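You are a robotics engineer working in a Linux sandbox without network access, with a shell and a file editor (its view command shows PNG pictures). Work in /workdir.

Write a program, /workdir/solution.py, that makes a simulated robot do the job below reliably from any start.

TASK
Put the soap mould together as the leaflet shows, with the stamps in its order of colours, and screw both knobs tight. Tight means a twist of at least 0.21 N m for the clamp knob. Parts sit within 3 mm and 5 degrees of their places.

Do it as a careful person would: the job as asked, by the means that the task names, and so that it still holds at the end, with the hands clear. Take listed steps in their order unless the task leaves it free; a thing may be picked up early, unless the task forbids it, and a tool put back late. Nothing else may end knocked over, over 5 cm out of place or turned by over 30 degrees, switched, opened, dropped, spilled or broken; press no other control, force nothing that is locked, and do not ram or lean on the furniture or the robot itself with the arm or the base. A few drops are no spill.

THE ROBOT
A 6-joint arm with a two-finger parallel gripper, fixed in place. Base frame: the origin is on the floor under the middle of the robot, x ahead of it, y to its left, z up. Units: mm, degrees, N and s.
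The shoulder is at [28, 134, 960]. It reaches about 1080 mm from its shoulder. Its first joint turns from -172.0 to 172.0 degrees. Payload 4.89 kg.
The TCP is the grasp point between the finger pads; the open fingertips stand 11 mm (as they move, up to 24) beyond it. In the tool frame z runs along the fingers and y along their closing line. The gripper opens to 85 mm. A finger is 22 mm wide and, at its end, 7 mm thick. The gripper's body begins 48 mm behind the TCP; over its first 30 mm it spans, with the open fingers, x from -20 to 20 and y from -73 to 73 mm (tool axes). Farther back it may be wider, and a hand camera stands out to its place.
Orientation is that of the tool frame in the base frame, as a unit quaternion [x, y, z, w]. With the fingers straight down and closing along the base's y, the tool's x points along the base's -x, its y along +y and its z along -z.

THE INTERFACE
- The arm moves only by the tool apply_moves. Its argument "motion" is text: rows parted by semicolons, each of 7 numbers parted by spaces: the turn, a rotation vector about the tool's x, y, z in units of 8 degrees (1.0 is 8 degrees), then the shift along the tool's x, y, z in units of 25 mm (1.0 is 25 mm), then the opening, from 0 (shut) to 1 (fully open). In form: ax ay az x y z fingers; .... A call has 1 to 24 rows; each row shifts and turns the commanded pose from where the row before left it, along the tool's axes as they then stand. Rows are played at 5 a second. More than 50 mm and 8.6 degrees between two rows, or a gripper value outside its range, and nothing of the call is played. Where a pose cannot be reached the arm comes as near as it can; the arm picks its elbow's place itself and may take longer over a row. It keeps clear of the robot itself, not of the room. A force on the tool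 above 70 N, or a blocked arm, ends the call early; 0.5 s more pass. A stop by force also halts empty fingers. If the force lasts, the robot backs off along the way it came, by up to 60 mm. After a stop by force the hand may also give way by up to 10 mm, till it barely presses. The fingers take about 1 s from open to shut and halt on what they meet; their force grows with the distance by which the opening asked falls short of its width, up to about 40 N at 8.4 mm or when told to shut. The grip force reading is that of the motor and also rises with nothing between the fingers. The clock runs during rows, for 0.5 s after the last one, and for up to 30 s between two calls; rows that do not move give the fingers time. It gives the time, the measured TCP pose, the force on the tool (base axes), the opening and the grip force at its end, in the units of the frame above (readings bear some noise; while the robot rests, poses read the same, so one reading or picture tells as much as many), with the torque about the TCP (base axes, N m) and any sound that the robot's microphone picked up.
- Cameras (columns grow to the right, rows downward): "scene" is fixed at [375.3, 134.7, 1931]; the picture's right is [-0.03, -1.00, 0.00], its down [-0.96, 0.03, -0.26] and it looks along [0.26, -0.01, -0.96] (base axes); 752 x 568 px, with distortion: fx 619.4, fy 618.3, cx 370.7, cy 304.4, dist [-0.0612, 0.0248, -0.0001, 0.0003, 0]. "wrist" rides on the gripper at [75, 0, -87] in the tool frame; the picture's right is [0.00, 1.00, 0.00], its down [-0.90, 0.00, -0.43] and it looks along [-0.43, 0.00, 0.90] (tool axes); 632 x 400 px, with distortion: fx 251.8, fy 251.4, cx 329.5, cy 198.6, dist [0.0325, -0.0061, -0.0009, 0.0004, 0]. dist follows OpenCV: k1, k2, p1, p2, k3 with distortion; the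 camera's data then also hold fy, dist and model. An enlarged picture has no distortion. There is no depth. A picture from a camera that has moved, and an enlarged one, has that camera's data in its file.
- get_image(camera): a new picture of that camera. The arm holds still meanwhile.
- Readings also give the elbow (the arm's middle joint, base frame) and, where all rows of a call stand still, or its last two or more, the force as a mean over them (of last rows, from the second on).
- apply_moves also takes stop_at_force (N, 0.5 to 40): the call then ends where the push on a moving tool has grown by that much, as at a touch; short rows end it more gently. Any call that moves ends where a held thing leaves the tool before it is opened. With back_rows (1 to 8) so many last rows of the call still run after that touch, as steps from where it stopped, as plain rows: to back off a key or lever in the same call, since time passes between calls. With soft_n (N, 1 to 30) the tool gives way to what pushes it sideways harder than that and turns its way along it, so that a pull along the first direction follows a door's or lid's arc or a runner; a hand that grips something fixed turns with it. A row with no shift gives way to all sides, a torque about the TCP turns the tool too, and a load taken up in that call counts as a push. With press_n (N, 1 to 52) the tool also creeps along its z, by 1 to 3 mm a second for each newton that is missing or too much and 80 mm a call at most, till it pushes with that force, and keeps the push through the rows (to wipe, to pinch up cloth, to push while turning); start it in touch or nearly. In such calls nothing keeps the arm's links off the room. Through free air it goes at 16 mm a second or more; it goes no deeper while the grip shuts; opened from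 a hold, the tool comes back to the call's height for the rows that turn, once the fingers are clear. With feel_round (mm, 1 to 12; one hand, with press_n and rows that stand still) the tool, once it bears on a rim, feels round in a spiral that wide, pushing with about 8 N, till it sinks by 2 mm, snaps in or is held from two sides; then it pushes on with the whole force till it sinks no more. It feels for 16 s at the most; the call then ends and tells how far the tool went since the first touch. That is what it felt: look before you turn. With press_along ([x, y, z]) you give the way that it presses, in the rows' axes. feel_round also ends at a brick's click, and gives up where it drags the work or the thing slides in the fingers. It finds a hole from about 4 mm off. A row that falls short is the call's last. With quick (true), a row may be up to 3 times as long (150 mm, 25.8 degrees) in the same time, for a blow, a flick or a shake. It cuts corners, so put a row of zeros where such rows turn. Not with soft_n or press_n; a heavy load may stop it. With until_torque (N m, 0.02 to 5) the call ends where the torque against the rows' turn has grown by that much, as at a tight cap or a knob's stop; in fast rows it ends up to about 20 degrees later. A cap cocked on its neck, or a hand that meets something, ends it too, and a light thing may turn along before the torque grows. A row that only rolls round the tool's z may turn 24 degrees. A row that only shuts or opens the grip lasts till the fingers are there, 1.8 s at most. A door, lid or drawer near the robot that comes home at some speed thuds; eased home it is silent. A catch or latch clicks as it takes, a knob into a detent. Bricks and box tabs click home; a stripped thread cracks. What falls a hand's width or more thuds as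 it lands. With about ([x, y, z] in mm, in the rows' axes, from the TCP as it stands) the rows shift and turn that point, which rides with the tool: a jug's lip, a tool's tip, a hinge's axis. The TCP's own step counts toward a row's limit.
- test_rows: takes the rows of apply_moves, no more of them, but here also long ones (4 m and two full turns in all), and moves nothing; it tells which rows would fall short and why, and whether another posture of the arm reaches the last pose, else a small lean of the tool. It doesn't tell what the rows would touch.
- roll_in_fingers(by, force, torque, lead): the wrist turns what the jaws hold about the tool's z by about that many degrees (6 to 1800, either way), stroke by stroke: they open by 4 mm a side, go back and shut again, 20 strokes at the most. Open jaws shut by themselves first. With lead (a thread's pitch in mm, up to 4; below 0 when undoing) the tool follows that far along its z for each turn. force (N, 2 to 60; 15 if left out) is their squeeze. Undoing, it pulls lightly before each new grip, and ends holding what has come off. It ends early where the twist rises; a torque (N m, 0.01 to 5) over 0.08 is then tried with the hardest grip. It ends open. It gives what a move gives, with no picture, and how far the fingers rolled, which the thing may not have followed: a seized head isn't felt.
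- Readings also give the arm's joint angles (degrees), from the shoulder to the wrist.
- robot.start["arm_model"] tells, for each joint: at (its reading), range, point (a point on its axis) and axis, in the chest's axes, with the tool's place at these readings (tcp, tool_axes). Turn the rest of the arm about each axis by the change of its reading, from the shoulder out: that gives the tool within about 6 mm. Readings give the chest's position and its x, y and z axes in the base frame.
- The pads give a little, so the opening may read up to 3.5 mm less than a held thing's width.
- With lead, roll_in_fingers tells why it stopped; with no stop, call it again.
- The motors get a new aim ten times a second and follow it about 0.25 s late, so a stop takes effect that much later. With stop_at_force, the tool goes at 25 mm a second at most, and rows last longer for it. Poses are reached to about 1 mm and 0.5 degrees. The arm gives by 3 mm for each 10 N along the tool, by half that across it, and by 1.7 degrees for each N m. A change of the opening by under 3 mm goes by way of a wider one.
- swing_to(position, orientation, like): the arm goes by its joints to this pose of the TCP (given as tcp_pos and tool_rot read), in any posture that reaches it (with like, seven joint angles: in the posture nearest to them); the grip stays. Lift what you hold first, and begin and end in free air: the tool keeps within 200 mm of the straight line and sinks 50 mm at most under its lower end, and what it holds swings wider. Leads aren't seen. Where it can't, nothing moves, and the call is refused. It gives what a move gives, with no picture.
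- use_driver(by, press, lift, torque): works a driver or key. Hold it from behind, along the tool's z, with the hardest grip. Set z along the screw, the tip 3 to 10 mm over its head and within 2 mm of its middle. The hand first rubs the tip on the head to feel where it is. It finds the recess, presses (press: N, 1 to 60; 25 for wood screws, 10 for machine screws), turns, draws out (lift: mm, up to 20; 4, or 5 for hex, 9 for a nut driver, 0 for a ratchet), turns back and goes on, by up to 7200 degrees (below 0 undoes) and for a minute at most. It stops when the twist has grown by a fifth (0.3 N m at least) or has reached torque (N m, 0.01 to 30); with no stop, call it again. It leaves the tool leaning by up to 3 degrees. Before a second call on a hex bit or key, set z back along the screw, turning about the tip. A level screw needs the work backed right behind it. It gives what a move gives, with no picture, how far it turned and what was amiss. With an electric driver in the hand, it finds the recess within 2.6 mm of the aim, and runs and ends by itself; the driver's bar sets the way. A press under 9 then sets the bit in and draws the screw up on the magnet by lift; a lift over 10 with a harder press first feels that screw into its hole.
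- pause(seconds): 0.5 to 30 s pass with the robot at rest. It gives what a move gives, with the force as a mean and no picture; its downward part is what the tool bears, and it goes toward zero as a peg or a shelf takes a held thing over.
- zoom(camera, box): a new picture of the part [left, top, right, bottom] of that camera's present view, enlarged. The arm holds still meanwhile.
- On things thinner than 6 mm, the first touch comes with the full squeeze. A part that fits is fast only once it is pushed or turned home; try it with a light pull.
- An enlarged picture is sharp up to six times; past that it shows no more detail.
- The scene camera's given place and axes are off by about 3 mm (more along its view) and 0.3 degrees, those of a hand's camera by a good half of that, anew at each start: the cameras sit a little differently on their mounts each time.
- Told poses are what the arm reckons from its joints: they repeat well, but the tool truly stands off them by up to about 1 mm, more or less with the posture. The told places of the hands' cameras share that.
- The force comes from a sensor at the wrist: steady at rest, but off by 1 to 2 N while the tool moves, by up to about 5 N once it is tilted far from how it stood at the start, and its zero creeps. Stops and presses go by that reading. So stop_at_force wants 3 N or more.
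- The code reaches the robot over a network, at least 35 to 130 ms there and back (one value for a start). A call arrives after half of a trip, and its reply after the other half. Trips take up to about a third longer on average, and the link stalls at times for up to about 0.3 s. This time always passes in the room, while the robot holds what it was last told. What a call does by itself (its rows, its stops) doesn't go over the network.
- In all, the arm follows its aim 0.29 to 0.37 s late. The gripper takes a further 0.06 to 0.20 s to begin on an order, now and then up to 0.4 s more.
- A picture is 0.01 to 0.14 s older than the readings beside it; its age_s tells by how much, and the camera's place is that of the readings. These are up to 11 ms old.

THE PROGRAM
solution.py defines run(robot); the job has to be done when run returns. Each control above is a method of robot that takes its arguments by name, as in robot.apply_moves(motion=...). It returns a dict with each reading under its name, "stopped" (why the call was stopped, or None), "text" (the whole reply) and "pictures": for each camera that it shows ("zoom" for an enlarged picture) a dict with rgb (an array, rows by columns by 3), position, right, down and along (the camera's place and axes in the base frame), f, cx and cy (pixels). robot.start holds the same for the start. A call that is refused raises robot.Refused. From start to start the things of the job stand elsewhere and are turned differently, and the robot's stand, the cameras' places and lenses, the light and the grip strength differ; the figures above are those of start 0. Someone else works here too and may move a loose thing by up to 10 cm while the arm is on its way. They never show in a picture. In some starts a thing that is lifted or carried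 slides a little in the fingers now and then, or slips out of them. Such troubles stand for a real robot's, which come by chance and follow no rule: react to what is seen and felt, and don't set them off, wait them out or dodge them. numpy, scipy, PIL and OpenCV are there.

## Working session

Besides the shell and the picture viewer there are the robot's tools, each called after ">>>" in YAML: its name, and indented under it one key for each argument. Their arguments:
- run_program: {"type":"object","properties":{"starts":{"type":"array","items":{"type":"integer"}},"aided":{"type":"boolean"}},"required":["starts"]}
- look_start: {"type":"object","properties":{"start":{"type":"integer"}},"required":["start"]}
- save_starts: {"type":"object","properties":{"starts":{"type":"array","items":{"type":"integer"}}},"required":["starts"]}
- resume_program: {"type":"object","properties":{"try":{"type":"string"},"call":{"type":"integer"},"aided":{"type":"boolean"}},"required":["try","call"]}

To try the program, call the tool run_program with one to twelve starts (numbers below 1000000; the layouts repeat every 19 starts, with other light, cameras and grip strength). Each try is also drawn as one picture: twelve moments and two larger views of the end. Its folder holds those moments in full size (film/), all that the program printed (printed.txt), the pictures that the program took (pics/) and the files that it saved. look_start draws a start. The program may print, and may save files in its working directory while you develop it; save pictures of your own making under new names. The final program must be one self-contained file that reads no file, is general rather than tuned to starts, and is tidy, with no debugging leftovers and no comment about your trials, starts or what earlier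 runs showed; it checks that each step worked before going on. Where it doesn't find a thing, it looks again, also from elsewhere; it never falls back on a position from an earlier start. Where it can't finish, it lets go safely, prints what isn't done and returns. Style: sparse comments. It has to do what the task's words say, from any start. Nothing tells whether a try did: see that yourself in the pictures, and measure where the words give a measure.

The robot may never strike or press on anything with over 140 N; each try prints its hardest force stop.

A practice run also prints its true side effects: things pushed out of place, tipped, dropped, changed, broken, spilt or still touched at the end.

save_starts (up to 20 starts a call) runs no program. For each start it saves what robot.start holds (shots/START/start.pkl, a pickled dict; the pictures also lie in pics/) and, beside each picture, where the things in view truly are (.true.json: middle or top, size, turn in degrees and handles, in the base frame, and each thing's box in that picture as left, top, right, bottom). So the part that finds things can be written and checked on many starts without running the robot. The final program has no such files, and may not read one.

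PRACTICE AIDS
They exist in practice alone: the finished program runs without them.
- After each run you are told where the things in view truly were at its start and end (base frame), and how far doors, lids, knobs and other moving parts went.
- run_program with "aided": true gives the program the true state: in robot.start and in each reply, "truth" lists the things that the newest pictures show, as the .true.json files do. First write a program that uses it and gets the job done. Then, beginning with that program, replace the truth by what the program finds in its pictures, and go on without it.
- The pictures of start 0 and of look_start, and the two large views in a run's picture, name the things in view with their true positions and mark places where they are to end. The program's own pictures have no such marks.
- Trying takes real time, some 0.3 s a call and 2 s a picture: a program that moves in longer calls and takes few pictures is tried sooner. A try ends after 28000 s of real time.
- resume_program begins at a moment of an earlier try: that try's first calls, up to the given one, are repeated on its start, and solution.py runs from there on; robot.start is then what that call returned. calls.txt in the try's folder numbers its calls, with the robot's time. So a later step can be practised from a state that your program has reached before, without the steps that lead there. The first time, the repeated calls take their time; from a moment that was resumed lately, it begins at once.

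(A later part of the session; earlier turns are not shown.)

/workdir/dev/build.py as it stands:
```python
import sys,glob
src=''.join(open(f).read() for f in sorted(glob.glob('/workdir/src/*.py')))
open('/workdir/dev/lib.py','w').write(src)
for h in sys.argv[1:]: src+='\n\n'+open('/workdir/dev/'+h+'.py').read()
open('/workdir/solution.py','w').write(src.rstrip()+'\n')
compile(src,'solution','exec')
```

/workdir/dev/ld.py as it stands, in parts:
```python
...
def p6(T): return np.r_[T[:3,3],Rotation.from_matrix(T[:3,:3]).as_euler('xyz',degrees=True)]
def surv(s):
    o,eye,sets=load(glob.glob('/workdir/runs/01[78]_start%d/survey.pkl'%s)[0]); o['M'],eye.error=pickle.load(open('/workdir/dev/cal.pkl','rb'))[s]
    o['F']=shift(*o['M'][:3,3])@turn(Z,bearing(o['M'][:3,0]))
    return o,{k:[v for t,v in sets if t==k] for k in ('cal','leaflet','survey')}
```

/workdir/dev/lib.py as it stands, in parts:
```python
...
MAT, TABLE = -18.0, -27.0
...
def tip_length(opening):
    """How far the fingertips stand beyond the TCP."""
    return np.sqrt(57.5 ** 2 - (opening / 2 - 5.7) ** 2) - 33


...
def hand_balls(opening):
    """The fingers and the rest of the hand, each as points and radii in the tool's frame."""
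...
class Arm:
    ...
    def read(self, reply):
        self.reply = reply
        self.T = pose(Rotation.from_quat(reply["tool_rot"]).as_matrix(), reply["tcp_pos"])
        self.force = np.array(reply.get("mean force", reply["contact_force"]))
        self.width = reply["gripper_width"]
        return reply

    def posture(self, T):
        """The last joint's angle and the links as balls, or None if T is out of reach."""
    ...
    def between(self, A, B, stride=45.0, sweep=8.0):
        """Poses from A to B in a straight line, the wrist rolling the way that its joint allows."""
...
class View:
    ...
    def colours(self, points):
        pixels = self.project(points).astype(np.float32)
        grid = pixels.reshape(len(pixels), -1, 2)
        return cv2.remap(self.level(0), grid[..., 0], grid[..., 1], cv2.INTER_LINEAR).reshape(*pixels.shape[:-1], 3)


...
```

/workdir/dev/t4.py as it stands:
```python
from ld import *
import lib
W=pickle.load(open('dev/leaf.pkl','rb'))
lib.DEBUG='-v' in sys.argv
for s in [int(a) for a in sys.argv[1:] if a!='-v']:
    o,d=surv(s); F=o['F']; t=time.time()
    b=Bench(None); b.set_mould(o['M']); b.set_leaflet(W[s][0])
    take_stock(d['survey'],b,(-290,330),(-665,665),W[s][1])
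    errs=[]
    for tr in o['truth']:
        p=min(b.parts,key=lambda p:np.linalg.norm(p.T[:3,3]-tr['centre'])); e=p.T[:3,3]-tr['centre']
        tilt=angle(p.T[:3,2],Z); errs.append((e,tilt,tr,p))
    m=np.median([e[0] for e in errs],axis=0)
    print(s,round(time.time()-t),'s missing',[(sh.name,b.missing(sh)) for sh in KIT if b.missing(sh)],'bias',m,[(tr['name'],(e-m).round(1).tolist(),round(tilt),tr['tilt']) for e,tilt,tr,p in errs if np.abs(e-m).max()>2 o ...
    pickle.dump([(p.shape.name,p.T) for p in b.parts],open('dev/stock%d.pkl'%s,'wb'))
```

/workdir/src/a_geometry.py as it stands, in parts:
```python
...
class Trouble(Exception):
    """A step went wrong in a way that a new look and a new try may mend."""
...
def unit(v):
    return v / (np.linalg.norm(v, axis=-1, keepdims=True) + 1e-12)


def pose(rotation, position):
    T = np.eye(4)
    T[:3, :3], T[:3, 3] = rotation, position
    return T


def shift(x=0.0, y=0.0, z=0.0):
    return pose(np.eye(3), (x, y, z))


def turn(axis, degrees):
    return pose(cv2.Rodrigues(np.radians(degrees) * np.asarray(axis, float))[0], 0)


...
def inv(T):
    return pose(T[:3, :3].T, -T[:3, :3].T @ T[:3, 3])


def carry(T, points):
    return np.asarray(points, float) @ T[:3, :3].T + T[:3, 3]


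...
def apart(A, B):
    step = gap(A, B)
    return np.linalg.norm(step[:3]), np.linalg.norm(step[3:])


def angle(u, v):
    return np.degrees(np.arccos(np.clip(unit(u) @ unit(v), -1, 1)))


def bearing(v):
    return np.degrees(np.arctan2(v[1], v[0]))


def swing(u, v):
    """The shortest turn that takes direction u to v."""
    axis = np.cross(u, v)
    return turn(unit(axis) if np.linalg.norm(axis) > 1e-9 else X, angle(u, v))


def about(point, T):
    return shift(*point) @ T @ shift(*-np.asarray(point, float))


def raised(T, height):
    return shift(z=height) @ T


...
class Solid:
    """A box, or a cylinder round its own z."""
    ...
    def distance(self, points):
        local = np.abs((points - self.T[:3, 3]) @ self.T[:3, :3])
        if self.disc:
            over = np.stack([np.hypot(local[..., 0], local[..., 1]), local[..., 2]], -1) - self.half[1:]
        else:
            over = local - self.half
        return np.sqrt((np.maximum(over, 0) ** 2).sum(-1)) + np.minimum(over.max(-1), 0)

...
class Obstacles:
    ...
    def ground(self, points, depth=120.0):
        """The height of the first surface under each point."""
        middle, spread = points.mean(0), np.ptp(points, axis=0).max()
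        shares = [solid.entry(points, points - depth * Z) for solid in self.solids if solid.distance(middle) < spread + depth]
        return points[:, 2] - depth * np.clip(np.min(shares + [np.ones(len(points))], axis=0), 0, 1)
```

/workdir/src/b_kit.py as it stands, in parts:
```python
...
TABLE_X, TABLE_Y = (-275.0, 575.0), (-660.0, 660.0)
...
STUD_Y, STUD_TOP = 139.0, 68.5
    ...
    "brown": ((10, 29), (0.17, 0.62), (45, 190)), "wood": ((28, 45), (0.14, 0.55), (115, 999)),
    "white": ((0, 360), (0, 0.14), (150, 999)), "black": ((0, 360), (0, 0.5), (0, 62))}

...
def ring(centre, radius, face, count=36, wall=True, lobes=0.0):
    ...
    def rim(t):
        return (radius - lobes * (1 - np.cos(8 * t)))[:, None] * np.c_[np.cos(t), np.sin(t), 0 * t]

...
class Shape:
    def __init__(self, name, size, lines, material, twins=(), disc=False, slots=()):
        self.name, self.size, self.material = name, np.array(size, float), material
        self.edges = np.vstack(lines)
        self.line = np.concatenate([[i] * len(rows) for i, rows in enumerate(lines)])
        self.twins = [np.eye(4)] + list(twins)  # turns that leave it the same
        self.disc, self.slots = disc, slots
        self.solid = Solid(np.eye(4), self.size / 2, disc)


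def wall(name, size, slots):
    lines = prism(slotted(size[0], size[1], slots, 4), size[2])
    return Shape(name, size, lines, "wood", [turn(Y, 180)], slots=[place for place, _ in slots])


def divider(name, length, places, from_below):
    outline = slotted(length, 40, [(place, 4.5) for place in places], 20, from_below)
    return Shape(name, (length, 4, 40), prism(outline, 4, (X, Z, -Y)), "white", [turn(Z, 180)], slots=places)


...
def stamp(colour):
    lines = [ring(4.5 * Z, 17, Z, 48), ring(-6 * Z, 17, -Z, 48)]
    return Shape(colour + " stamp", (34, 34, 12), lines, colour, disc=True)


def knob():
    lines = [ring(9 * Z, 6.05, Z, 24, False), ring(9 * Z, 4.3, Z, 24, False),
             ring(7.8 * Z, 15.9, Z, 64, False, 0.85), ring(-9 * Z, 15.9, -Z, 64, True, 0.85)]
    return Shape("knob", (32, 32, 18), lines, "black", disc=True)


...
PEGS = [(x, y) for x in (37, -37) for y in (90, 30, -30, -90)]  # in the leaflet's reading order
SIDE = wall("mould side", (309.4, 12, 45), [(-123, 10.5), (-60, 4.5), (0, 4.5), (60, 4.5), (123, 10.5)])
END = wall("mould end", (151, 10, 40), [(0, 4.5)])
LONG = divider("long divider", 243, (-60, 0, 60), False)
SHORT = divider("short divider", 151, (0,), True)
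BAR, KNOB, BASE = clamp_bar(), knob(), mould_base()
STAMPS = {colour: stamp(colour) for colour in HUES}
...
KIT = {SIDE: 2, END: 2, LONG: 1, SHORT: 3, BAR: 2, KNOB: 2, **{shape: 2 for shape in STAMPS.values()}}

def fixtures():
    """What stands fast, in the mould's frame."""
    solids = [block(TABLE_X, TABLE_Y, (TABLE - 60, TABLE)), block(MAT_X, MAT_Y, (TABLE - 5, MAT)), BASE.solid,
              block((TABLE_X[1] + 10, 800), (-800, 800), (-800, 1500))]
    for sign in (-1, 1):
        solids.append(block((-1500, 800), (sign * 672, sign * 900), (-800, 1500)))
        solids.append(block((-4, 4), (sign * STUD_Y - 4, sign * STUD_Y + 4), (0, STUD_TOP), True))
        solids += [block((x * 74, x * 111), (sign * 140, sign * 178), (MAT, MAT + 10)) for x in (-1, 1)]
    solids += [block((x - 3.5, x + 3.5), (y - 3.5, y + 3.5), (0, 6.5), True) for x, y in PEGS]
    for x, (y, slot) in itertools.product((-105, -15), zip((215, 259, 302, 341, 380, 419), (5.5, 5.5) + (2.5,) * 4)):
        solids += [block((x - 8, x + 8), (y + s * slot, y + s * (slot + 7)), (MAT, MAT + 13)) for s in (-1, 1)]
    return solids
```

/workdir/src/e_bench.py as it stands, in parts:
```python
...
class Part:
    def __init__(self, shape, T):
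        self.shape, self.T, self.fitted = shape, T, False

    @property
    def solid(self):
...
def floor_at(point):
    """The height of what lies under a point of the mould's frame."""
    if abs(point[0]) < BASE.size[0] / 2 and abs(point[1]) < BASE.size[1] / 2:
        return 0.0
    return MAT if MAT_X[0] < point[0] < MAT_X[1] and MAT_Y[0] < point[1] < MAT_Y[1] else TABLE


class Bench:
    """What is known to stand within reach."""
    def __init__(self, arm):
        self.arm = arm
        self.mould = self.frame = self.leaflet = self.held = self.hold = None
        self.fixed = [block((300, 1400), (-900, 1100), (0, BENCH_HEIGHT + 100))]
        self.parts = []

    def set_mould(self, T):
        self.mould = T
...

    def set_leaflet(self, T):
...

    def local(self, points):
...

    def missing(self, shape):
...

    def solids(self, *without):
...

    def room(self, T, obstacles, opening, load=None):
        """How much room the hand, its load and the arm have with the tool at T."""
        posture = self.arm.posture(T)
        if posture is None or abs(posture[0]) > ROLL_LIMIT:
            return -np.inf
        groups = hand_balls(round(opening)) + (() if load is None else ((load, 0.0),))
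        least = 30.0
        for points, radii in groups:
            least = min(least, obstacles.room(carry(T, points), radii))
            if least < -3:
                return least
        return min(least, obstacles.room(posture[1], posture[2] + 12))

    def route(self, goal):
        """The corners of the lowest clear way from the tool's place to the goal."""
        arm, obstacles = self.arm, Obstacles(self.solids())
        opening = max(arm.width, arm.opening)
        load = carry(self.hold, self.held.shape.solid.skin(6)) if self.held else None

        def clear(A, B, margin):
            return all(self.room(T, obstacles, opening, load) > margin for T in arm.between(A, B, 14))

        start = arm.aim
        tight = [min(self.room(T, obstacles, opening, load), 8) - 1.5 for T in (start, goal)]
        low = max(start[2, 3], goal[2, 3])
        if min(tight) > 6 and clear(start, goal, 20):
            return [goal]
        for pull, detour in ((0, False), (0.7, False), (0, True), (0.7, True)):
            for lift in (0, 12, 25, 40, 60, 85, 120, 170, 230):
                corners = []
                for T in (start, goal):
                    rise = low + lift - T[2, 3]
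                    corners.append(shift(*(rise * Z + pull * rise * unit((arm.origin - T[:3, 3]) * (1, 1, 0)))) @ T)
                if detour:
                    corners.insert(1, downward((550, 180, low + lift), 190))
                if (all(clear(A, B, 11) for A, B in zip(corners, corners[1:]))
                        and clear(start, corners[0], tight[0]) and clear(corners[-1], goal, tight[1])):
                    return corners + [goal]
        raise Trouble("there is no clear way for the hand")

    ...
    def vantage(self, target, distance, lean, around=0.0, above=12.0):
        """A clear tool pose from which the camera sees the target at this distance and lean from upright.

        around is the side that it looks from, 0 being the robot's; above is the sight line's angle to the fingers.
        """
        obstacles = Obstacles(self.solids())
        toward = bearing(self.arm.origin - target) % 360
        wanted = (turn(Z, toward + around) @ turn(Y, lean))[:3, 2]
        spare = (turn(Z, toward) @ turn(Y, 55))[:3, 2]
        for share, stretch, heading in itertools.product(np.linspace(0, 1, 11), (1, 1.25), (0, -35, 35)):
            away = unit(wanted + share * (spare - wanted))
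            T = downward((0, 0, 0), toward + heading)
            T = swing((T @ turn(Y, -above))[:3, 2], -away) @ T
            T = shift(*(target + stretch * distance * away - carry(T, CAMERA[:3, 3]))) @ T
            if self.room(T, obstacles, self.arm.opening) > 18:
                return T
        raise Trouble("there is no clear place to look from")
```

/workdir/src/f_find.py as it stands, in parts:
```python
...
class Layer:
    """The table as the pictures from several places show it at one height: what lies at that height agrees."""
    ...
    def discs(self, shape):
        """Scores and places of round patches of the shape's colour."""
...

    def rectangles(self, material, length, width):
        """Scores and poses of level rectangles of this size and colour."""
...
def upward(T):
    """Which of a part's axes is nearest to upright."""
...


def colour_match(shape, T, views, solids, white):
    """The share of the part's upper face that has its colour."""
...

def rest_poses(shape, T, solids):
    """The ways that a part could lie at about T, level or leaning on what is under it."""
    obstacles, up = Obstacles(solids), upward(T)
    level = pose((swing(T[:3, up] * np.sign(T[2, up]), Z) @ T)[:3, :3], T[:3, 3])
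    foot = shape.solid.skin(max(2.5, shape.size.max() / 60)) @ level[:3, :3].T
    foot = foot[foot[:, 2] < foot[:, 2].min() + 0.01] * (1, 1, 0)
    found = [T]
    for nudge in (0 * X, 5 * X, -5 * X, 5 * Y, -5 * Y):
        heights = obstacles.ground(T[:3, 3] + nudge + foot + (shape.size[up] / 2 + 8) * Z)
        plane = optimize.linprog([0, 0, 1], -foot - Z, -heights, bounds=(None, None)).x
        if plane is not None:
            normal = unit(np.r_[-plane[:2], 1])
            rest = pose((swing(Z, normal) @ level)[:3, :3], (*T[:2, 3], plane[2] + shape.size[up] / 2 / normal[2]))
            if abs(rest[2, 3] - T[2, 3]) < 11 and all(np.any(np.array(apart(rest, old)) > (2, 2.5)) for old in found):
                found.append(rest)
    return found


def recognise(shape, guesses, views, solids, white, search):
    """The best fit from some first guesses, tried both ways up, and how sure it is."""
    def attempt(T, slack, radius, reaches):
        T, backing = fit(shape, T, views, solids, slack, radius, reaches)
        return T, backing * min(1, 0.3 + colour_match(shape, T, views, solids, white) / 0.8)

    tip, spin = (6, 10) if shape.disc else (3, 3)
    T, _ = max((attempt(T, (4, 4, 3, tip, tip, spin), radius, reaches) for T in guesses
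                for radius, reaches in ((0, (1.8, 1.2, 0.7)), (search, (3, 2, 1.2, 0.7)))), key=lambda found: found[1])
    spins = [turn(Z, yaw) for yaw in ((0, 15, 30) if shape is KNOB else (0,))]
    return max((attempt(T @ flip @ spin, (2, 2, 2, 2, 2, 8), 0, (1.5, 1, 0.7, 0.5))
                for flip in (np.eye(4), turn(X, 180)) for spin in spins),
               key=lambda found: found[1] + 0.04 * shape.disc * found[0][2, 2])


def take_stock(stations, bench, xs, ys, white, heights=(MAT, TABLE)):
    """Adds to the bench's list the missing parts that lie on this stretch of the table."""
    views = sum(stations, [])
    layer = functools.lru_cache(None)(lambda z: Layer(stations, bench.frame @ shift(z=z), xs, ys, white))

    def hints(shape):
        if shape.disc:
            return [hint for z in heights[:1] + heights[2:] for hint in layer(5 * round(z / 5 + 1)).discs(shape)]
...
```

View /workdir/v/a.png

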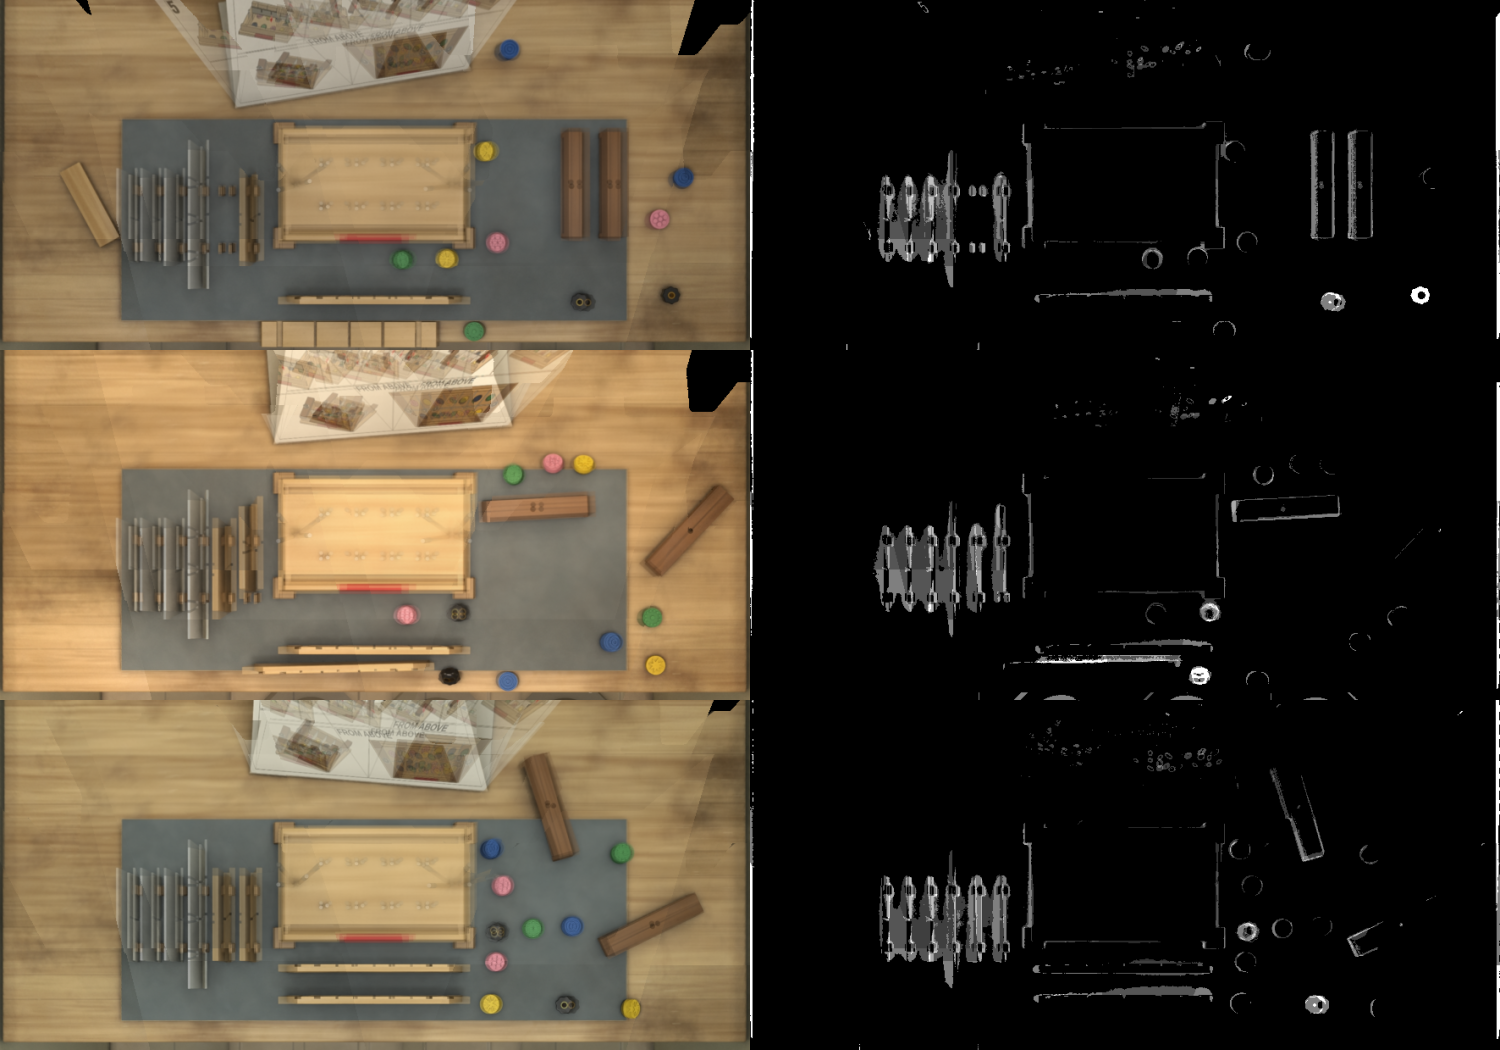

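```bash
cd /workdir
python - <<'E'
p='/workdir/src/a_geometry.py'; s=open(p).read()
s=s.replace('''        shares = [solid.entry(points, points - depth * Z) for solid in self.solids if solid.distance(middle) < spread + depth]
        return points[:, 2] - depth * np.clip(np.min(shares + [np.ones(len(points))], axis=0), 0, 1)''','''        shares = [solid.entry(points, points - depth * Z, -1.2)
                  for solid in self.solids if solid.distance(middle) < spread + depth]
        return points[:, 2] + 1.2 - depth * np.clip(np.min(shares + [np.ones(len(points))], axis=0), 0, 1)''')
open(p,'w').write(s)

p='/workdir/src/b_kit.py'; s=open(p).read()
s=s.replace("(1 - np.cos(8 * t))","(1 + np.cos(8 * t))").replace('(0, 0.5), (0, 62))','(0, 0.5), (0, 72))')
s=s.replace('lines, colour, disc=True)','lines, colour, [turn(Z, a) for a in range(15, 360, 15)], True)')
s=s.replace('lines, "black", disc=True)','lines, "black", [turn(Z, a) for a in range(45, 360, 45)], True)')
s=s.replace(', twins=(), disc=False, slots=()):',', twins=(), disc=False):').replace('self.disc, self.slots = disc, slots','self.disc = disc')
s=s.replace(', slots=[place for place, _ in slots])',')').replace(', slots=places)',')')
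s=s.replace('''

def fixtures():''','''

class Place:
    """Where a part belongs, and how far above that it meets its peg, slot or stud.

    A board goes in corner first: tipping holds its roll and pitch and how far short of the slot's corner it starts.
    """

    def __init__(self, shape, T, mouth, tipping=None):
        self.shape, self.T, self.mouth, self.tipping = shape, T, mouth, tipping


def places(order):
    """The leaflet's steps, given its order of colours."""
    return ([Place(STAMPS[colour], shift(x, y, 6), 6.5) for colour, (x, y) in zip(order, PEGS)]
            + [Place(SIDE, shift(78 * s, 0, 17.5) @ turn(Z, 90 * s), 5, (8, 1, 1.8, 1.8)) for s in (1, -1)]
            + [Place(END, shift(0, 123 * s, 20) @ turn(Z, 90 + 90 * s), 40, (8, 2, 1.5, 1.8)) for s in (1, -1)]
            + [Place(LONG, shift(0, 0, 20) @ turn(Z, 90), 40, (10, 1.3, 1.5, 1.6))]
            + [Place(SHORT, shift(0, y, 20), 40, (10, 2, 1.5, 1.6)) for y in (0, 60, -60)]
            + [Place(BAR, shift(0, STUD_Y * s, 42.25), STUD_TOP - 40) for s in (1, -1)]
            + [Place(KNOB, shift(0, STUD_Y * s, 61), STUD_TOP - 52) for s in (1, -1)])


def fixtures():''')
open(p,'w').write(s)

p='/workdir/src/f_find.py'; s=open(p).read()
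a=s.index('def rest_poses(')
s=s[:a]+'''def rest_poses(shape, T, solids):
    """The ways that a part could lie at about T, level or leaning on what is under it."""
    obstacles, up = Obstacles(solids), upward(T)
    level = pose((swing(T[:3, up] * np.sign(T[2, up]), Z) @ T)[:3, :3], T[:3, 3])
    foot = shape.solid.skin(max(2.5, shape.size.max() / 60)) @ level[:3, :3].T
    foot = foot[foot[:, 2] < foot[:, 2].min() + 0.01] * (1, 1, 0)
    found = []
    for nudge in (0 * X, 5 * X, -5 * X, 5 * Y, -5 * Y):
        heights = obstacles.ground(T[:3, 3] + nudge + foot + (shape.size[up] / 2 + 8) * Z)
        plane = optimize.linprog([0, 0, 1], -foot - Z, -heights, bounds=(None, None)).x
        if plane is not None:
            normal = unit(np.r_[-plane[:2], 1])
            rest = pose((swing(Z, normal) @ level)[:3, :3], (*T[:2, 3], plane[2] + shape.size[up] / 2 / normal[2]))
            if abs(rest[2, 3] - T[2, 3]) < 11 and all(np.any(np.array(apart(rest, old)) > (2, 2.5)) for old in found):
                found.append(rest)
    return found


class Sighting:
    """Some views of one part."""

    def __init__(self, shape, views, solids, white):
        self.shape, self.views, self.solids, self.white = shape, views, solids, white

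    def fit(self, T, slack, reaches=(1.8, 1.2, 0.7, 0.5), search=0.0):
        """The pose near T that fits best, and how sure it is by edges and colour."""
        T, backing = fit(self.shape, T, self.views, self.solids, slack, search, reaches)
        return T, backing * min(1, 0.3 + colour_match(self.shape, T, self.views, self.solids, self.white) / 0.8)

    def best(self, fits):
        return max(fits, key=lambda found: found[1] + 0.04 * self.shape.disc * found[0][2, 2])

    def recognise(self, T, search):
        """Like fit, for a part that lies loose and may be tilted or either way up."""
        shape = self.shape
        slack = (4, 4, 3, 6, 6, 10) if shape.disc else (4, 4, 3, 3, 3, 3)
        T, _ = self.best(self.fit(guess, slack, reaches, radius) for guess in [T] + rest_poses(shape, T, self.solids)
                         for radius, reaches in ((0, (1.8, 1.2, 0.7)), (search, (3, 2, 1.2, 0.7))))
        spins = [turn(Z, yaw) for yaw in ((0, 15, 30) if shape is KNOB else (0,))]
        T, sureness = self.best(self.fit(T @ flip @ spin, (2, 2, 2, 2, 2, 8))
                                for flip in (np.eye(4), turn(X, 180)) for spin in spins)
        resting = [self.fit(guess, (1, 1, 0.5, 0.5, 0.5, 2)) for guess in rest_poses(shape, T, self.solids)]
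        return max([(T, sureness - 0.03)] + resting, key=lambda found: found[1])


def take_stock(stations, bench, xs, ys, white, heights):
    """Adds to the bench's list the missing parts that lie on this stretch of the table, at one of these heights."""
    views = sum(stations, [])
    layer = functools.lru_cache(None)(lambda z: Layer(stations, bench.frame @ shift(z=z), xs, ys, white))

    def hints(shape):
        if shape.disc:
            return [hint for z in {15 * round((z + 6) / 15) for z in heights} for hint in layer(z).discs(shape)]
        return [(score, T @ shift(z=-shape.size[up] / 2) @ turn(X, 90 * (2 - up)))
                for up in (2, 1) for z in {5 * round((z + shape.size[up]) / 5) for z in heights}
                for score, T in layer(z).rectangles(shape.material, shape.size[0], shape.size[3 - up])]

    def taken(shape, T):
        core = carry(T, np.outer(np.linspace(-0.3, 0.3, 9), X) * shape.size)
        inside = [part.solid.distance(core) < shape.size.min() / 2 for part in bench.parts]
        inside += [bench.leaflet.distance(core) < 6, BASE.solid.distance(bench.local(core)) < 0]
        return (np.any(inside, axis=0).mean() > 0.5 or abs(bench.local(T[:3, 3])[1]) > TABLE_Y[1] - 10
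                or any(part.shape is shape and part.sureness < 0.5 and apart(part.T, T)[0] < 12 for part in bench.gone))

    for shape in sorted(KIT, key=lambda shape: -shape.size[0]):
        tried, found = [], []
        sighting = Sighting(shape, views, bench.solids(), white)
        for score, T in sorted(hints(shape) if bench.missing(shape) else [], key=lambda hint: -hint[0]):
            if len(tried) < 2 + 2 * bench.missing(shape) and all(apart(T, old)[0] > 12 for old in tried) and not taken(shape, T):
                tried.append(T)
                T, sureness = sighting.recognise(T, 4)
                found.append((score + sureness, T))
        for merit, T in sorted(found, key=lambda pair: -pair[0]):
            if merit > 1.05 and bench.missing(shape) and not taken(shape, T):
                bench.parts.append(Part(shape, T))
'''
open(p,'w').write(s)

p='/workdir/src/e_bench.py'; s=open(p).read()
s=s.replace("""        self.shape, self.T, self.fitted = shape, T, False
""","""        self.shape, self.T, self.fitted = shape, T, False
        self.sureness, self.failures = 1.0, 0
""").replace("        self.parts = []\n","        self.parts, self.gone = [], []\n")
s=s.replace("groups = hand_balls(round(opening)) + (() if load is None else ((load, 0.0),))","groups = hand_balls(round(opening)) + ((load,) if load else ())")
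s=s.replace("""        load = carry(self.hold, self.held.shape.solid.skin(6)) if self.held else None

        def clear(A, B, margin):
            return all(self.room(T, obstacles, opening, load) > margin for T in arm.between(A, B, 14))
""","""        load = loose_load = None
        if self.held:
            points = carry(self.hold, self.held.shape.solid.skin(6))
            load, loose_load = (points, 0.0), (points, 0.12 * np.linalg.norm(points, axis=1))

        def clear(A, B, margin):
            return all(self.room(T, obstacles, opening, loose_load if margin > 8 else load) > margin
                       for T in arm.between(A, B, 14))
""")
s=s.replace("""        raise Trouble("there is no clear place to look from")
""","""        raise Trouble("there is no clear place to look from")


""")
open(p,'w').write(s)
for f in ('f_find',):
    p='/workdir/src/%s.py'%f; s=open(p).read(); open(p,'w').write(s.rstrip()+'\n\n\n')
E
cat > src/g_plan.py <<'E'
# ---------------------------------------------------------------- grips and moves

APPROACH = 32.0
DEPTHS = {SIDE: 18, END: 16, LONG: 16, SHORT: 16, KNOB: 15}
ASIDE = {END: 27, LONG: 28, SHORT: 30}  # off the middle, to keep clear of the studs and the crossings


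class Grip:
    """hold is the part's pose in the tool's frame; play is how much wider than the part the fingers open."""

    def __init__(self, hold, width, play, cost=0.0, fitting=True):
        self.hold, self.width, self.play, self.cost, self.fitting = hold, width, play, cost, fitting


@functools.lru_cache(None)
def grips_of(shape):
    aside = ASIDE.get(shape, 0)
    steepest = 0 if shape is KNOB else 30 if shape.disc else 15
    ways = [(Y, sign * Z, DEPTHS.get(shape, 9.5)) for sign in (-1, 1)]
    offsets = [0]
    if not shape.disc:
        ways += [(Z, sign * Y, min(shape.size[1] - 1.8, 16)) for sign in (-1, 1)]
        ways += [(-closing, entry, depth) for closing, entry, depth in ways]
        offsets = {0} | {sign * (aside + more) for sign in (-1, 1) for more in (0, 18, 36)}
    grips = []
    for (closing, entry, depth), offset, pitch, share in itertools.product(
            ways, offsets, (0, 14, -14, 28, -28, 37, -37, 45, -45, 53, -53), (1, 0.8)):
        width, thickness = np.abs([closing, entry]) @ shape.size
        fitting = bool(entry[2] < 0 and abs(pitch) <= steepest)
        depth = share * (depth + 7 * (abs(pitch) > 20 and thickness > 30))
        lean = np.radians(pitch)
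        tool = (pose(np.array([np.cross(closing, entry), closing, entry]).T, 0)
                @ shift(offset + 11 * np.cos(lean) * np.clip(pitch / 45, -1, 1), 0, depth - thickness / 2 - 11 * abs(np.sin(lean)))
                @ turn(Y, pitch) @ shift(z=-tip_length(width)))
        cost = abs(pitch) / 10 + 6 * (1 - share) + abs(abs(offset) - aside * fitting) / 12 + 0.3 * (offset > 0)
        for play, dearer in ((14, 0), (7, 2.5)):
            if all((shape.solid.distance(carry(tool, points)) - radii).min() > 2
                   for points, radii in hand_balls(round(width + play))[1:]):
                grips.append(Grip(inv(tool), width, play, cost + dearer, fitting))
    return sorted(grips, key=lambda grip: grip.cost)


def tipped(place, seat, x, y, z, roll, pitch):
    """A board's pose at its slot's mouth, shifted and tipped over its leading corner by shares of the full angles."""
    corner = place.shape.size * (0.5, 0.5, -0.5)
    tip = turn(Y, pitch * place.tipping[1]) @ turn(X, -roll * place.tipping[0])
    return seat @ shift(x, y, z + place.mouth) @ about(corner, tip)


class Move:
    """Take the part as it lies at start with this grip, and leave it at end."""

    def __init__(self, cost, start, grip, end, final):
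        self.cost, self.start, self.grip, self.end, self.final = cost, start, grip, end, final


class Planner:
    """Finds a way to take a part to its place, putting it down in between where one grip will not do."""

    def __init__(self, bench, part, place):
        self.bench, self.part, self.shape, self.place = bench, part, part.shape, place
        self.obstacles = Obstacles(bench.solids(part))
        self.seat = functools.lru_cache(None)(self.best_seat)

    def crowding(self, T, grip):
        """The cost of taking or leaving the part at T with this grip."""
        tool, opening = T @ inv(grip.hold), grip.width + grip.play
        if tool[2, 2] > -0.5 or not (self.bench.arm.reaches(tool) and self.bench.arm.reaches(raised(tool, 50))):
            return np.inf
        if min(self.bench.room(tool, self.obstacles, width) for width in (opening, grip.width)) < 1.2:
            return np.inf
        least = min(self.bench.room(tool @ shift(z=-back), self.obstacles, opening) for back in (8, 20, APPROACH))
        if least < 1.2:
            return np.inf
        return 0.6 * max(0, 8 - least) + (self.bench.arm.posture(tool)[0] / 130) ** 2 + angle(tool[:3, 2], -Z) / 40

    def best_start(self, T, grip):
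        if self.shape.disc and self.shape is not KNOB and abs(T[2, 2]) < 0.99:
            T = T @ turn(Z, bearing(T[2, :2]))
        return min(((self.crowding(T @ twin, grip), T @ twin) for twin in self.shape.twins), key=lambda pair: pair[0])

    def best_seat(self, grip):
        place, found = self.place, [(np.inf, None)]
        for twin in self.shape.twins:
            seat = self.bench.mould @ place.T @ twin
            cost = self.crowding(seat, Grip(grip.hold, grip.width, min(grip.play, 10)))
            above = [raised(seat, place.mouth + 40)] + ([tipped(place, seat, -2, -2, -2, 1, 1)] if place.tipping else [])
            if cost < np.inf and all(self.bench.room(T @ inv(grip.hold), self.obstacles, grip.width) > 1.5 for T in above):
                found.append((cost, seat))
        return min(found, key=lambda pair: pair[0])

    def direct(self, T):
        best = Move(np.inf, None, None, None, True)
        for grip in grips_of(self.shape):
            if grip.cost > best.cost - 0.5:
                break
            if grip.fitting:
                cost, start = self.best_start(T, grip)
                if grip.cost + cost < best.cost and grip.cost + cost + self.seat(grip)[0] < best.cost:
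                    best = Move(grip.cost + cost + self.seat(grip)[0], start, grip, self.seat(grip)[1], True)
        return best

    @functools.cached_property
    def spots(self):
        """Free spots on the mat and the table, the roomiest and handiest first."""
        bench = self.bench
        grid = np.array([(x, y, 0) for x in range(-200, 200, 30) for y in range(-580, 600, 30)], float)
        grid[:, 2] = [floor_at(point) for point in grid]
        points = carry(bench.frame, grid)
        room = np.min([solid.distance(points) for solid in self.obstacles.solids[2:]], axis=0)
        reach = np.linalg.norm((points - bench.arm.origin)[:, :2], axis=1)
        merit = np.minimum(room, 130) - 0.2 * np.abs(reach - 660) - 0.05 * np.linalg.norm(points - self.part.T[:3, 3], axis=1)
        spots = []
        for index in np.argsort(-merit):
            if room[index] > 30 and all(np.linalg.norm(points[index] - old) > 70 for old in spots):
                spots.append(points[index])
        return spots[:10]

    def rests(self, stances):
        """Poses with the part standing free in one of these stances."""
        skin, others = self.shape.solid.skin(12), Obstacles(self.obstacles.solids[2:])
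        for spot, yaw, stance in itertools.product(self.spots, range(0, 360, 45), stances):
            T = shift(*spot) @ turn(Z, yaw) @ shift(z=np.abs(stance[2, :3]) @ self.shape.size / 2) @ stance
            floors = {floor_at(corner) for corner in self.bench.local(carry(T, Solid(np.eye(4), self.shape.size / 2 + 8).skin(400)))}
            if len(floors) == 1 and self.bench.local(carry(T, skin))[:, 0].min() > TABLE_X[0] + 20 and others.room(carry(T, skin)) > 15:
                yield T

    def staged(self, T, stages, choices=8):
        """The best first move of a way that leads through these stages, each a list of stances."""
        if not stages:
            return self.direct(T) if self.place else Move(0, None, None, None, True)
        start = functools.lru_cache(None)(lambda grip: self.best_start(T, grip))
        found, dead_ends = [], 0
        for rest in self.rests(stages[0]):
            for grip in grips_of(self.shape):
                if (rest @ inv(grip.hold))[2, 2] < -0.5 and start(grip)[0] < np.inf and self.crowding(rest, grip) < np.inf:
                    cost = grip.cost + start(grip)[0] + self.crowding(rest, grip) + self.staged(rest, stages[1:], 1).cost
                    if cost < np.inf:
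                        found.append(Move(cost, start(grip)[1], grip, rest, False))
                    dead_ends += cost == np.inf
                    break
            if len(found) >= choices or dead_ends >= 2 * choices:
                break
        return min(found + [Move(np.inf, None, None, None, False)], key=lambda move: move.cost)

    def next_move(self):
        """None if there is no way. Without a place, the move only takes the part out of the way."""
        T, up = self.part.T, upward(self.part.T)
        upright, on_end = [np.eye(4)], [turn(Y, 90), turn(Y, -90)]
        as_it_is = [turn(X, 90 * np.sign(T[2, 1]) if up == 1 else 180)]
        if max(abs(twin_of[2, 2]) * (twin_of[2, 2] > 0) for twin_of in (T @ twin for twin in self.shape.twins)) > 0.6:
            ways = [[], [upright]]
        elif up == 0 or self.shape.disc and up == 1:
            ways = [[upright]]
        else:
            ways = [[on_end, upright], [as_it_is, on_end, upright]]
        for stages in ways if self.place else [ways[-1][:1]]:
            move = self.staged(T, stages)
            if move.cost < np.inf:
                return move
        return None


E
python dev/build.py; cat > dev/t8.py <<'E'
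from ld import *
W=pickle.load(open('dev/leaf.pkl','rb')); SH={sh.name:sh for sh in KIT}
t=time.time(); print({sh.name:len(grips_of(sh)) for sh in KIT},time.time()-t)
order=['pink','yellow','blue','green','blue','green','pink','yellow']
def desc(m):
    G=m.start@inv(m.grip.hold); E=m.end@inv(m.grip.hold)
    return '%s c%.1f lean%d/%d play%d'%('F' if m.final else 'stage%d'%upward(m.end),m.cost,angle(G[:3,2],-Z),angle(E[:3,2],-Z),m.grip.play)
for s in map(int,sys.argv[1:]):
    o,d=surv(s); arm=Arm.__new__(Arm); arm.origin=np.array([60,0,960.]); arm.opening=arm.width=48
    b=Bench(arm); b.set_mould(o['M']); b.set_leaflet(W[s][0]); b.parts=[Part(SH[n],T) for n,T in pickle.load(open('dev/stock%d.pkl'%s,'rb'))]
    out=[]; t0=time.time()
    for pl in places(order):
        c=[p for p in b.parts if p.shape is pl.shape and not p.fitted]
        if not c: out.append('MISSING '+pl.shape.name); continue
        p=c[0]
        for k in range(5):
            t=time.time(); m=Planner(b,p,pl).next_move()
            if m is None: out.append('NONE %s %s %.0fs'%(pl.shape.name,b.local(p.T[:3,3]).round(),time.time()-t)); p.T=b.mould@pl.T; break
            if m.cost>5 or not m.final or time.time()-t>3: out.append('%s %s %.0fs'%(pl.shape.name,desc(m),time.time()-t))
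            p.T=m.end
            if m.final: break
        p.fitted=True
    print(s,round(time.time()-t0),' | '.join(out),flush=True)
E
sed -i 's/take_stock(d\[.survey.\],b,(-290,330),(-665,665),W\[s\]\[1\])/take_stock(d["survey"],b,(-290,330),(-665,665),W[s][1],(MAT,TABLE))/' dev/t4.py
(./py dev/t4.py 19 20 21 22 23 24 25 26 27 28 > /tmp/a.txt &  ./py dev/t4.py 29 30 31 32 33 34 35 36 37 > /tmp/b.txt; wait); cat /tmp/a.txt /tmp/b.txt | grep -v "^ " | cut -c1-300
```

```text
19 65 s missing [] bias [-2.39  2.94 -0.49] []
20 65 s missing [] bias [ 0.06  0.13 -0.73] []
21 60 s missing [] bias [-1.61  0.47 -0.73] []
22 46 s missing [] bias [-1.05  0.46 -0.87] []
23 42 s missing [] bias [-0.27 -1.14  0.18] []
24 34 s missing [] bias [0.74 0.11 0.67] []
25 37 s missing [] bias [ 0.67  0.66 -1.85] []
26 41 s missing [] bias [ 2.51 -0.53 -0.38] []
27 39 s missing [] bias [-1.35 -1.43  0.73] [('star stamp', [-0.2, 0.7, 1.3], 3, 0)]
28 39 s missing [] bias [0.47 1.84 1.42] []
29 63 s missing [] bias [ 0.31 -0.83 -0.81] []
30 68 s missing [] bias [ 1.79  0.58 -0.32] []
31 57 s missing [] bias [-0.8   1.81 -2.13] [('star stamp', [-0.0, -0.5, -2.0], 2, 0)]
32 42 s missing [] bias [-1.27 -0.72 -0.21] []
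33 48 s missing [] bias [-0.51 -0.23  1.23] [('ring stamp', [-1.0, 1.5, 3.9], 9, 0)]
34 38 s missing [] bias [ 1.88  1.33 -1.52] []
35 40 s missing [] bias [ 0.38 -1.44 -1.22] []
36 42 s missing [] bias [ 2.45 -1.06  0.11] []
37 39 s missing [] bias [ 0.16 -1.11 -0.3 ] [('star stamp', [-1.2, -0.5, 0.0], 25, 29)]
```

```bash
cd /workdir; (timeout 550 ./py dev/t8.py 19 20 21 22 23 24 25 26 27 28 > /tmp/a.txt 2>&1 &  timeout 550 ./py dev/t8.py 29 30 31 32 33 34 35 36 37 > /tmp/b.txt 2>&1; wait); cat /tmp/a.txt /tmp/b.txt | cut -c1-700
```

```text
{'mould side': 1348, 'mould end': 2244, 'long divider': 2120, 'short divider': 2252, 'clamp bar': 1560, 'knob': 88, 'green stamp': 88, 'blue stamp': 88, 'yellow stamp': 88, 'pink stamp': 88} 1.4718973636627197
19 3 mould end stage2 c7.4 lean13/14 play14 1s
20 3 
21 3 knob stage2 c1.9 lean3/14 play14 0s
22 5 mould end stage0 c23.8 lean36/53 play7 2s | mould end stage2 c7.2 lean53/37 play14 0s | knob stage2 c8.2 lean22/28 play14 1s
23 4 knob stage2 c2.1 lean7/14 play14 2s
24 11 NONE mould side [-263.   45.  -20.] 3s | mould end stage0 c18.1 lean36/53 play14 5s | mould end stage2 c7.4 lean53/37 play14 1s
25 2 
26 6 knob stage0 c17.0 lean52/37 play14 3s | knob stage2 c8.7 lean37/53 play14 1s
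27 3 
28 2 
{'mould side': 1348, 'mould end': 2244, 'long divider': 2120, 'short divider': 2252, 'clamp bar': 1560, 'knob': 88, 'green stamp': 88, 'blue stamp': 88, 'yellow stamp': 88, 'pink stamp': 88} 1.9694850444793701
29 3 
30 4 mould side F c6.7 lean0/0 play7 0s | knob stage2 c2.2 lean13/14 play14 1s
31 4 
32 6 knob stage0 c16.8 lean53/37 play14 4s | knob stage2 c8.7 lean37/53 play14 1s
33 4 mould end stage2 c8.1 lean36/37 play14 1s
34 3 
35 3 NONE mould end [ 68. 529.  -7.] 1s
36 3 
37 3 
```

```bash
cd /workdir; python - <<'E'
p='/workdir/dev/t8.py'; s=open(p).read()
s=s.replace("        p=c[0]\n","        p=min(c,key=lambda p:(Planner(b,p,pl).next_move() or Move(1e9,0,0,0,0)).cost)\n")
open(p,'w').write(s)
E
./py dev/t8.py 24 35 | tail -2; cat > dev/t9.py <<'E'
from ld import *
W=pickle.load(open('dev/leaf.pkl','rb')); SH={sh.name:sh for sh in KIT}
s=35
o,d=surv(s); arm=Arm.__new__(Arm); arm.origin=np.array([60,0,960.]); arm.opening=arm.width=48
b=Bench(arm); b.set_mould(o['M']); b.set_leaflet(W[s][0]); b.parts=[Part(SH[n],T) for n,T in pickle.load(open('dev/stock%d.pkl'%s,'rb'))]
for p in b.parts:
    if p.shape is END: print(p6(p.T),p6(inv(b.frame)@p.T))
p=[p for p in b.parts if p.shape is END and p.T[1,3]>700][0]
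P=Planner(b,p,None); n=0
for g in grips_of(END):
    G=p.T@inv(g.hold)
    if G[2,2]<-.5 and arm.reaches(G):
        n+=1
        if n<25: print(g.cost.round(1) if hasattr(g.cost,'round') else round(g.cost,1),p6(G),arm.reaches(raised(G,50)),b.room(G,P.obstacles,g.width+g.play))
print(n)
E
./py dev/t9.py
```

```text
24 28 NONE mould side [-263.   45.  -20.] 3s | mould end stage0 c18.1 lean36/53 play14 3s | mould end stage2 c7.4 lean53/37 play14 1s
35 10 NONE mould end [ 68. 529.  -7.] 1s
[605.24 533.23 767.44   0.21  -0.09  -0.08] [-60.15 259.38   2.02   0.21  -0.09  -0.12]
[732.94 803.3  757.99   0.66  -0.01  -0.58] [ 67.73 529.37  -7.43   0.66  -0.01  -0.62]
0
```

```bash
cd /workdir; cat > dev/t9.py <<'E'
from ld import *
W=pickle.load(open('dev/leaf.pkl','rb')); SH={sh.name:sh for sh in KIT}
s=24
o,d=surv(s); arm=Arm.__new__(Arm); arm.origin=np.array([60,0,960.]); arm.opening=arm.width=48
b=Bench(arm); b.set_mould(o['M']); b.set_leaflet(W[s][0]); b.parts=[Part(SH[n],T) for n,T in pickle.load(open('dev/stock%d.pkl'%s,'rb'))]
b.parts=[p for p in b.parts if not p.shape.disc and not(p.shape is SIDE and upward(p.T)==2)]
p=[p for p in b.parts if p.shape is SIDE][0];print(p6(p.T),p6(inv(b.frame)@p.T))
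P=Planner(b,p,places(['pink']*8)[9]); n=0
for g in grips_of(SIDE):
    G=p.T@inv(g.hold)
    if G[2,2]<-.5 and arm.reaches(G) and abs(G[2,1])<.3:
        n+=1
        if n<40: print(round(g.cost,1),g.play,p6(G),angle(G[:3,2],-Z).round(),arm.posture(G)[0].round(),b.room(G,P.obstacles,g.width+g.play).round(1),b.room(G,P.obstacles,g.width).round(1),P.crowding(p.T,g))
print(n)
E
./py dev/t9.py | tail -22
```

```text
2.7 14 [ 452.7   201.79  766.74 -179.94    0.11   89.96] 0.0 100.0 -1.5 -4.2 inf
2.7 14 [452.73 237.79 766.67 179.94  -0.11 -90.04] 0.0 -76.0 -1.6 -4.2 inf
2.8 14 [ 452.71  215.51  767.26 -179.93  -27.89   89.92] 28.0 85.0 -3.9 -4.8 inf
2.8 14 [ 452.72  224.07  767.25 -179.93   28.11   89.99] 28.0 119.0 -3.9 -4.8 inf
2.8 14 [452.72 224.07 767.25 179.93 -28.11 -90.01] 28.0 -61.0 -3.9 -4.8 inf
2.8 14 [452.71 215.51 767.26 179.93  27.89 -90.08] 28.0 -95.0 -3.9 -4.8 inf
2.9 14 [ 452.7   199.79  766.71 -179.93  -13.89   89.94] 14.0 91.0 -3.6 -4.8 inf
2.9 14 [ 452.7   203.79  766.7  -179.93   14.11   89.97] 14.0 108.0 -3.6 -4.8 inf
2.9 14 [452.73 239.79 766.63 179.93 -14.11 -90.03] 14.0 -68.0 -3.7 -4.8 inf
2.9 14 [452.73 235.79 766.64 179.93  13.89 -90.06] 14.0 -84.0 -3.7 -4.8 inf
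3.0 14 [ 452.73  237.79  766.67 -179.94    0.11   89.96] 0.0 104.0 -1.6 -4.2 inf
3.0 14 [452.7  201.79 766.74 179.94  -0.11 -90.04] 0.0 -80.0 -1.5 -4.2 inf
3.0 14 [ 452.69  183.79  764.74 -179.94    0.11   89.96] 0.0 97.0 -3.5 -4.8 inf
3.0 14 [452.74 255.79 764.59 179.94  -0.11 -90.04] 0.0 -73.0 -3.7 -4.8 inf
3.2 14 [ 452.73  235.79  766.64 -179.93  -13.89   89.94] 14.0 96.0 -3.7 -4.8 inf
3.2 14 [ 452.73  239.79  766.63 -179.93   14.11   89.97] 14.0 112.0 -3.7 -4.8 inf
3.2 14 [452.7  203.79 766.7  179.93 -14.11 -90.03] 14.0 -72.0 -3.6 -4.8 inf
3.2 14 [452.7  199.79 766.71 179.93  13.89 -90.06] 14.0 -89.0 -3.6 -4.8 inf
3.3 14 [ 452.74  255.79  764.59 -179.94    0.11   89.96] 0.0 107.0 -3.7 -4.8 inf
3.3 14 [452.69 183.79 764.74 179.94  -0.11 -90.04] 0.0 -83.0 -3.5 -4.8 inf
3.7 7 [ 452.72  219.79  766.7  -179.94    0.11   89.96] 0.0 102.0 -3.0 -4.2 inf
384
```

```bash
cd /workdir; python - <<'E'
p='/workdir/src/g_plan.py'; s=open(p).read()
s=s.replace('''    """hold is the part's pose in the tool's frame; play is how much wider than the part the fingers open."""

    def __init__(self, hold, width, play, cost=0.0, fitting=True):
        self.hold, self.width, self.play, self.cost, self.fitting = hold, width, play, cost, fitting
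''','''    """hold is the part's pose in the tool's frame; play is how much wider than the part the fingers open.

    A fitting grip may put the part in its place. A shallow one pinches the rim that stands above the mat.
    """

    def __init__(self, hold, width, play, cost=0.0, fitting=True, shallow=False):
        self.hold, self.width, self.play = hold, width, play
        self.cost, self.fitting, self.shallow = cost, fitting, shallow
''')
s=s.replace('''    return sorted(grips, key=lambda grip: grip.cost)
''','''        if closing[2] and pitch == offset == 0 and share == 1 and shape.size[1] > MAT - TABLE + 2:
            tool = tool @ shift(z=shape.size[1] - (MAT - TABLE) - depth)
            grips.append(Grip(inv(tool), width, 7, 15, False, True))
    return sorted(grips, key=lambda grip: grip.cost)
''')
s=s.replace("for width in (opening, grip.width)) < 1.2:","for width in (opening, grip.width)) < 1.2 - 3 * grip.shallow:")
s=s.replace('''        return min(((self.crowding(T @ twin, grip), T @ twin) for twin in self.shape.twins), key=lambda pair: pair[0])
''','''        pads = carry(inv(grip.hold), 12 * Z)
        skews = self.skews if T is self.part.T else (0,)
        starts = [(abs(skew) / 3, T @ twin @ about(pads, turn(X, skew))) for twin in self.shape.twins for skew in skews]
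        return min(((cost + self.crowding(start, grip), start) for cost, start in starts), key=lambda pair: pair[0])
''')
s=s.replace("        self.seat = functools.lru_cache(None)(self.best_seat)\n","        self.seat = functools.lru_cache(None)(self.best_seat)\n        self.skews = (0,)  # leans of the pads against a part that is too far off for a square grip\n")
s=s.replace('''        if max(abs(twin_of[2, 2]) * (twin_of[2, 2] > 0) for twin_of in (T @ twin for twin in self.shape.twins)) > 0.6:
''','''        if max((T @ twin)[2, 2] for twin in self.shape.twins) > 0.6:
''')
s=s.replace('''        for stages in ways if self.place else [ways[-1][:1]]:
            move = self.staged(T, stages)
            if move.cost < np.inf:
                return move
        return None
''','''        ways = ways if self.place else [ways[-1][:1]]
        for self.skews, stages in [((0,), stages) for stages in ways] + [((-18, -10, 10, 18), ways[-1])]:
            move = self.staged(T, stages)
            if move.cost < np.inf:
                return move
        return None
''')
open(p,'w').write(s)
E
python dev/build.py; ./py dev/t8.py 24 35 | tail -2
```

```text
24 89 mould side stage1 c29.6 lean0/0 play7 20s | mould side stage0 c13.6 lean37/53 play14 0s | mould side stage2 c7.1 lean53/37 play14 1s | mould end stage0 c18.1 lean36/53 play14 6s | mould end stage2 c7.4 lean53/37 play14 1s
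35 21 mould end stage2 c15.6 lean33/28 play14 4s
```

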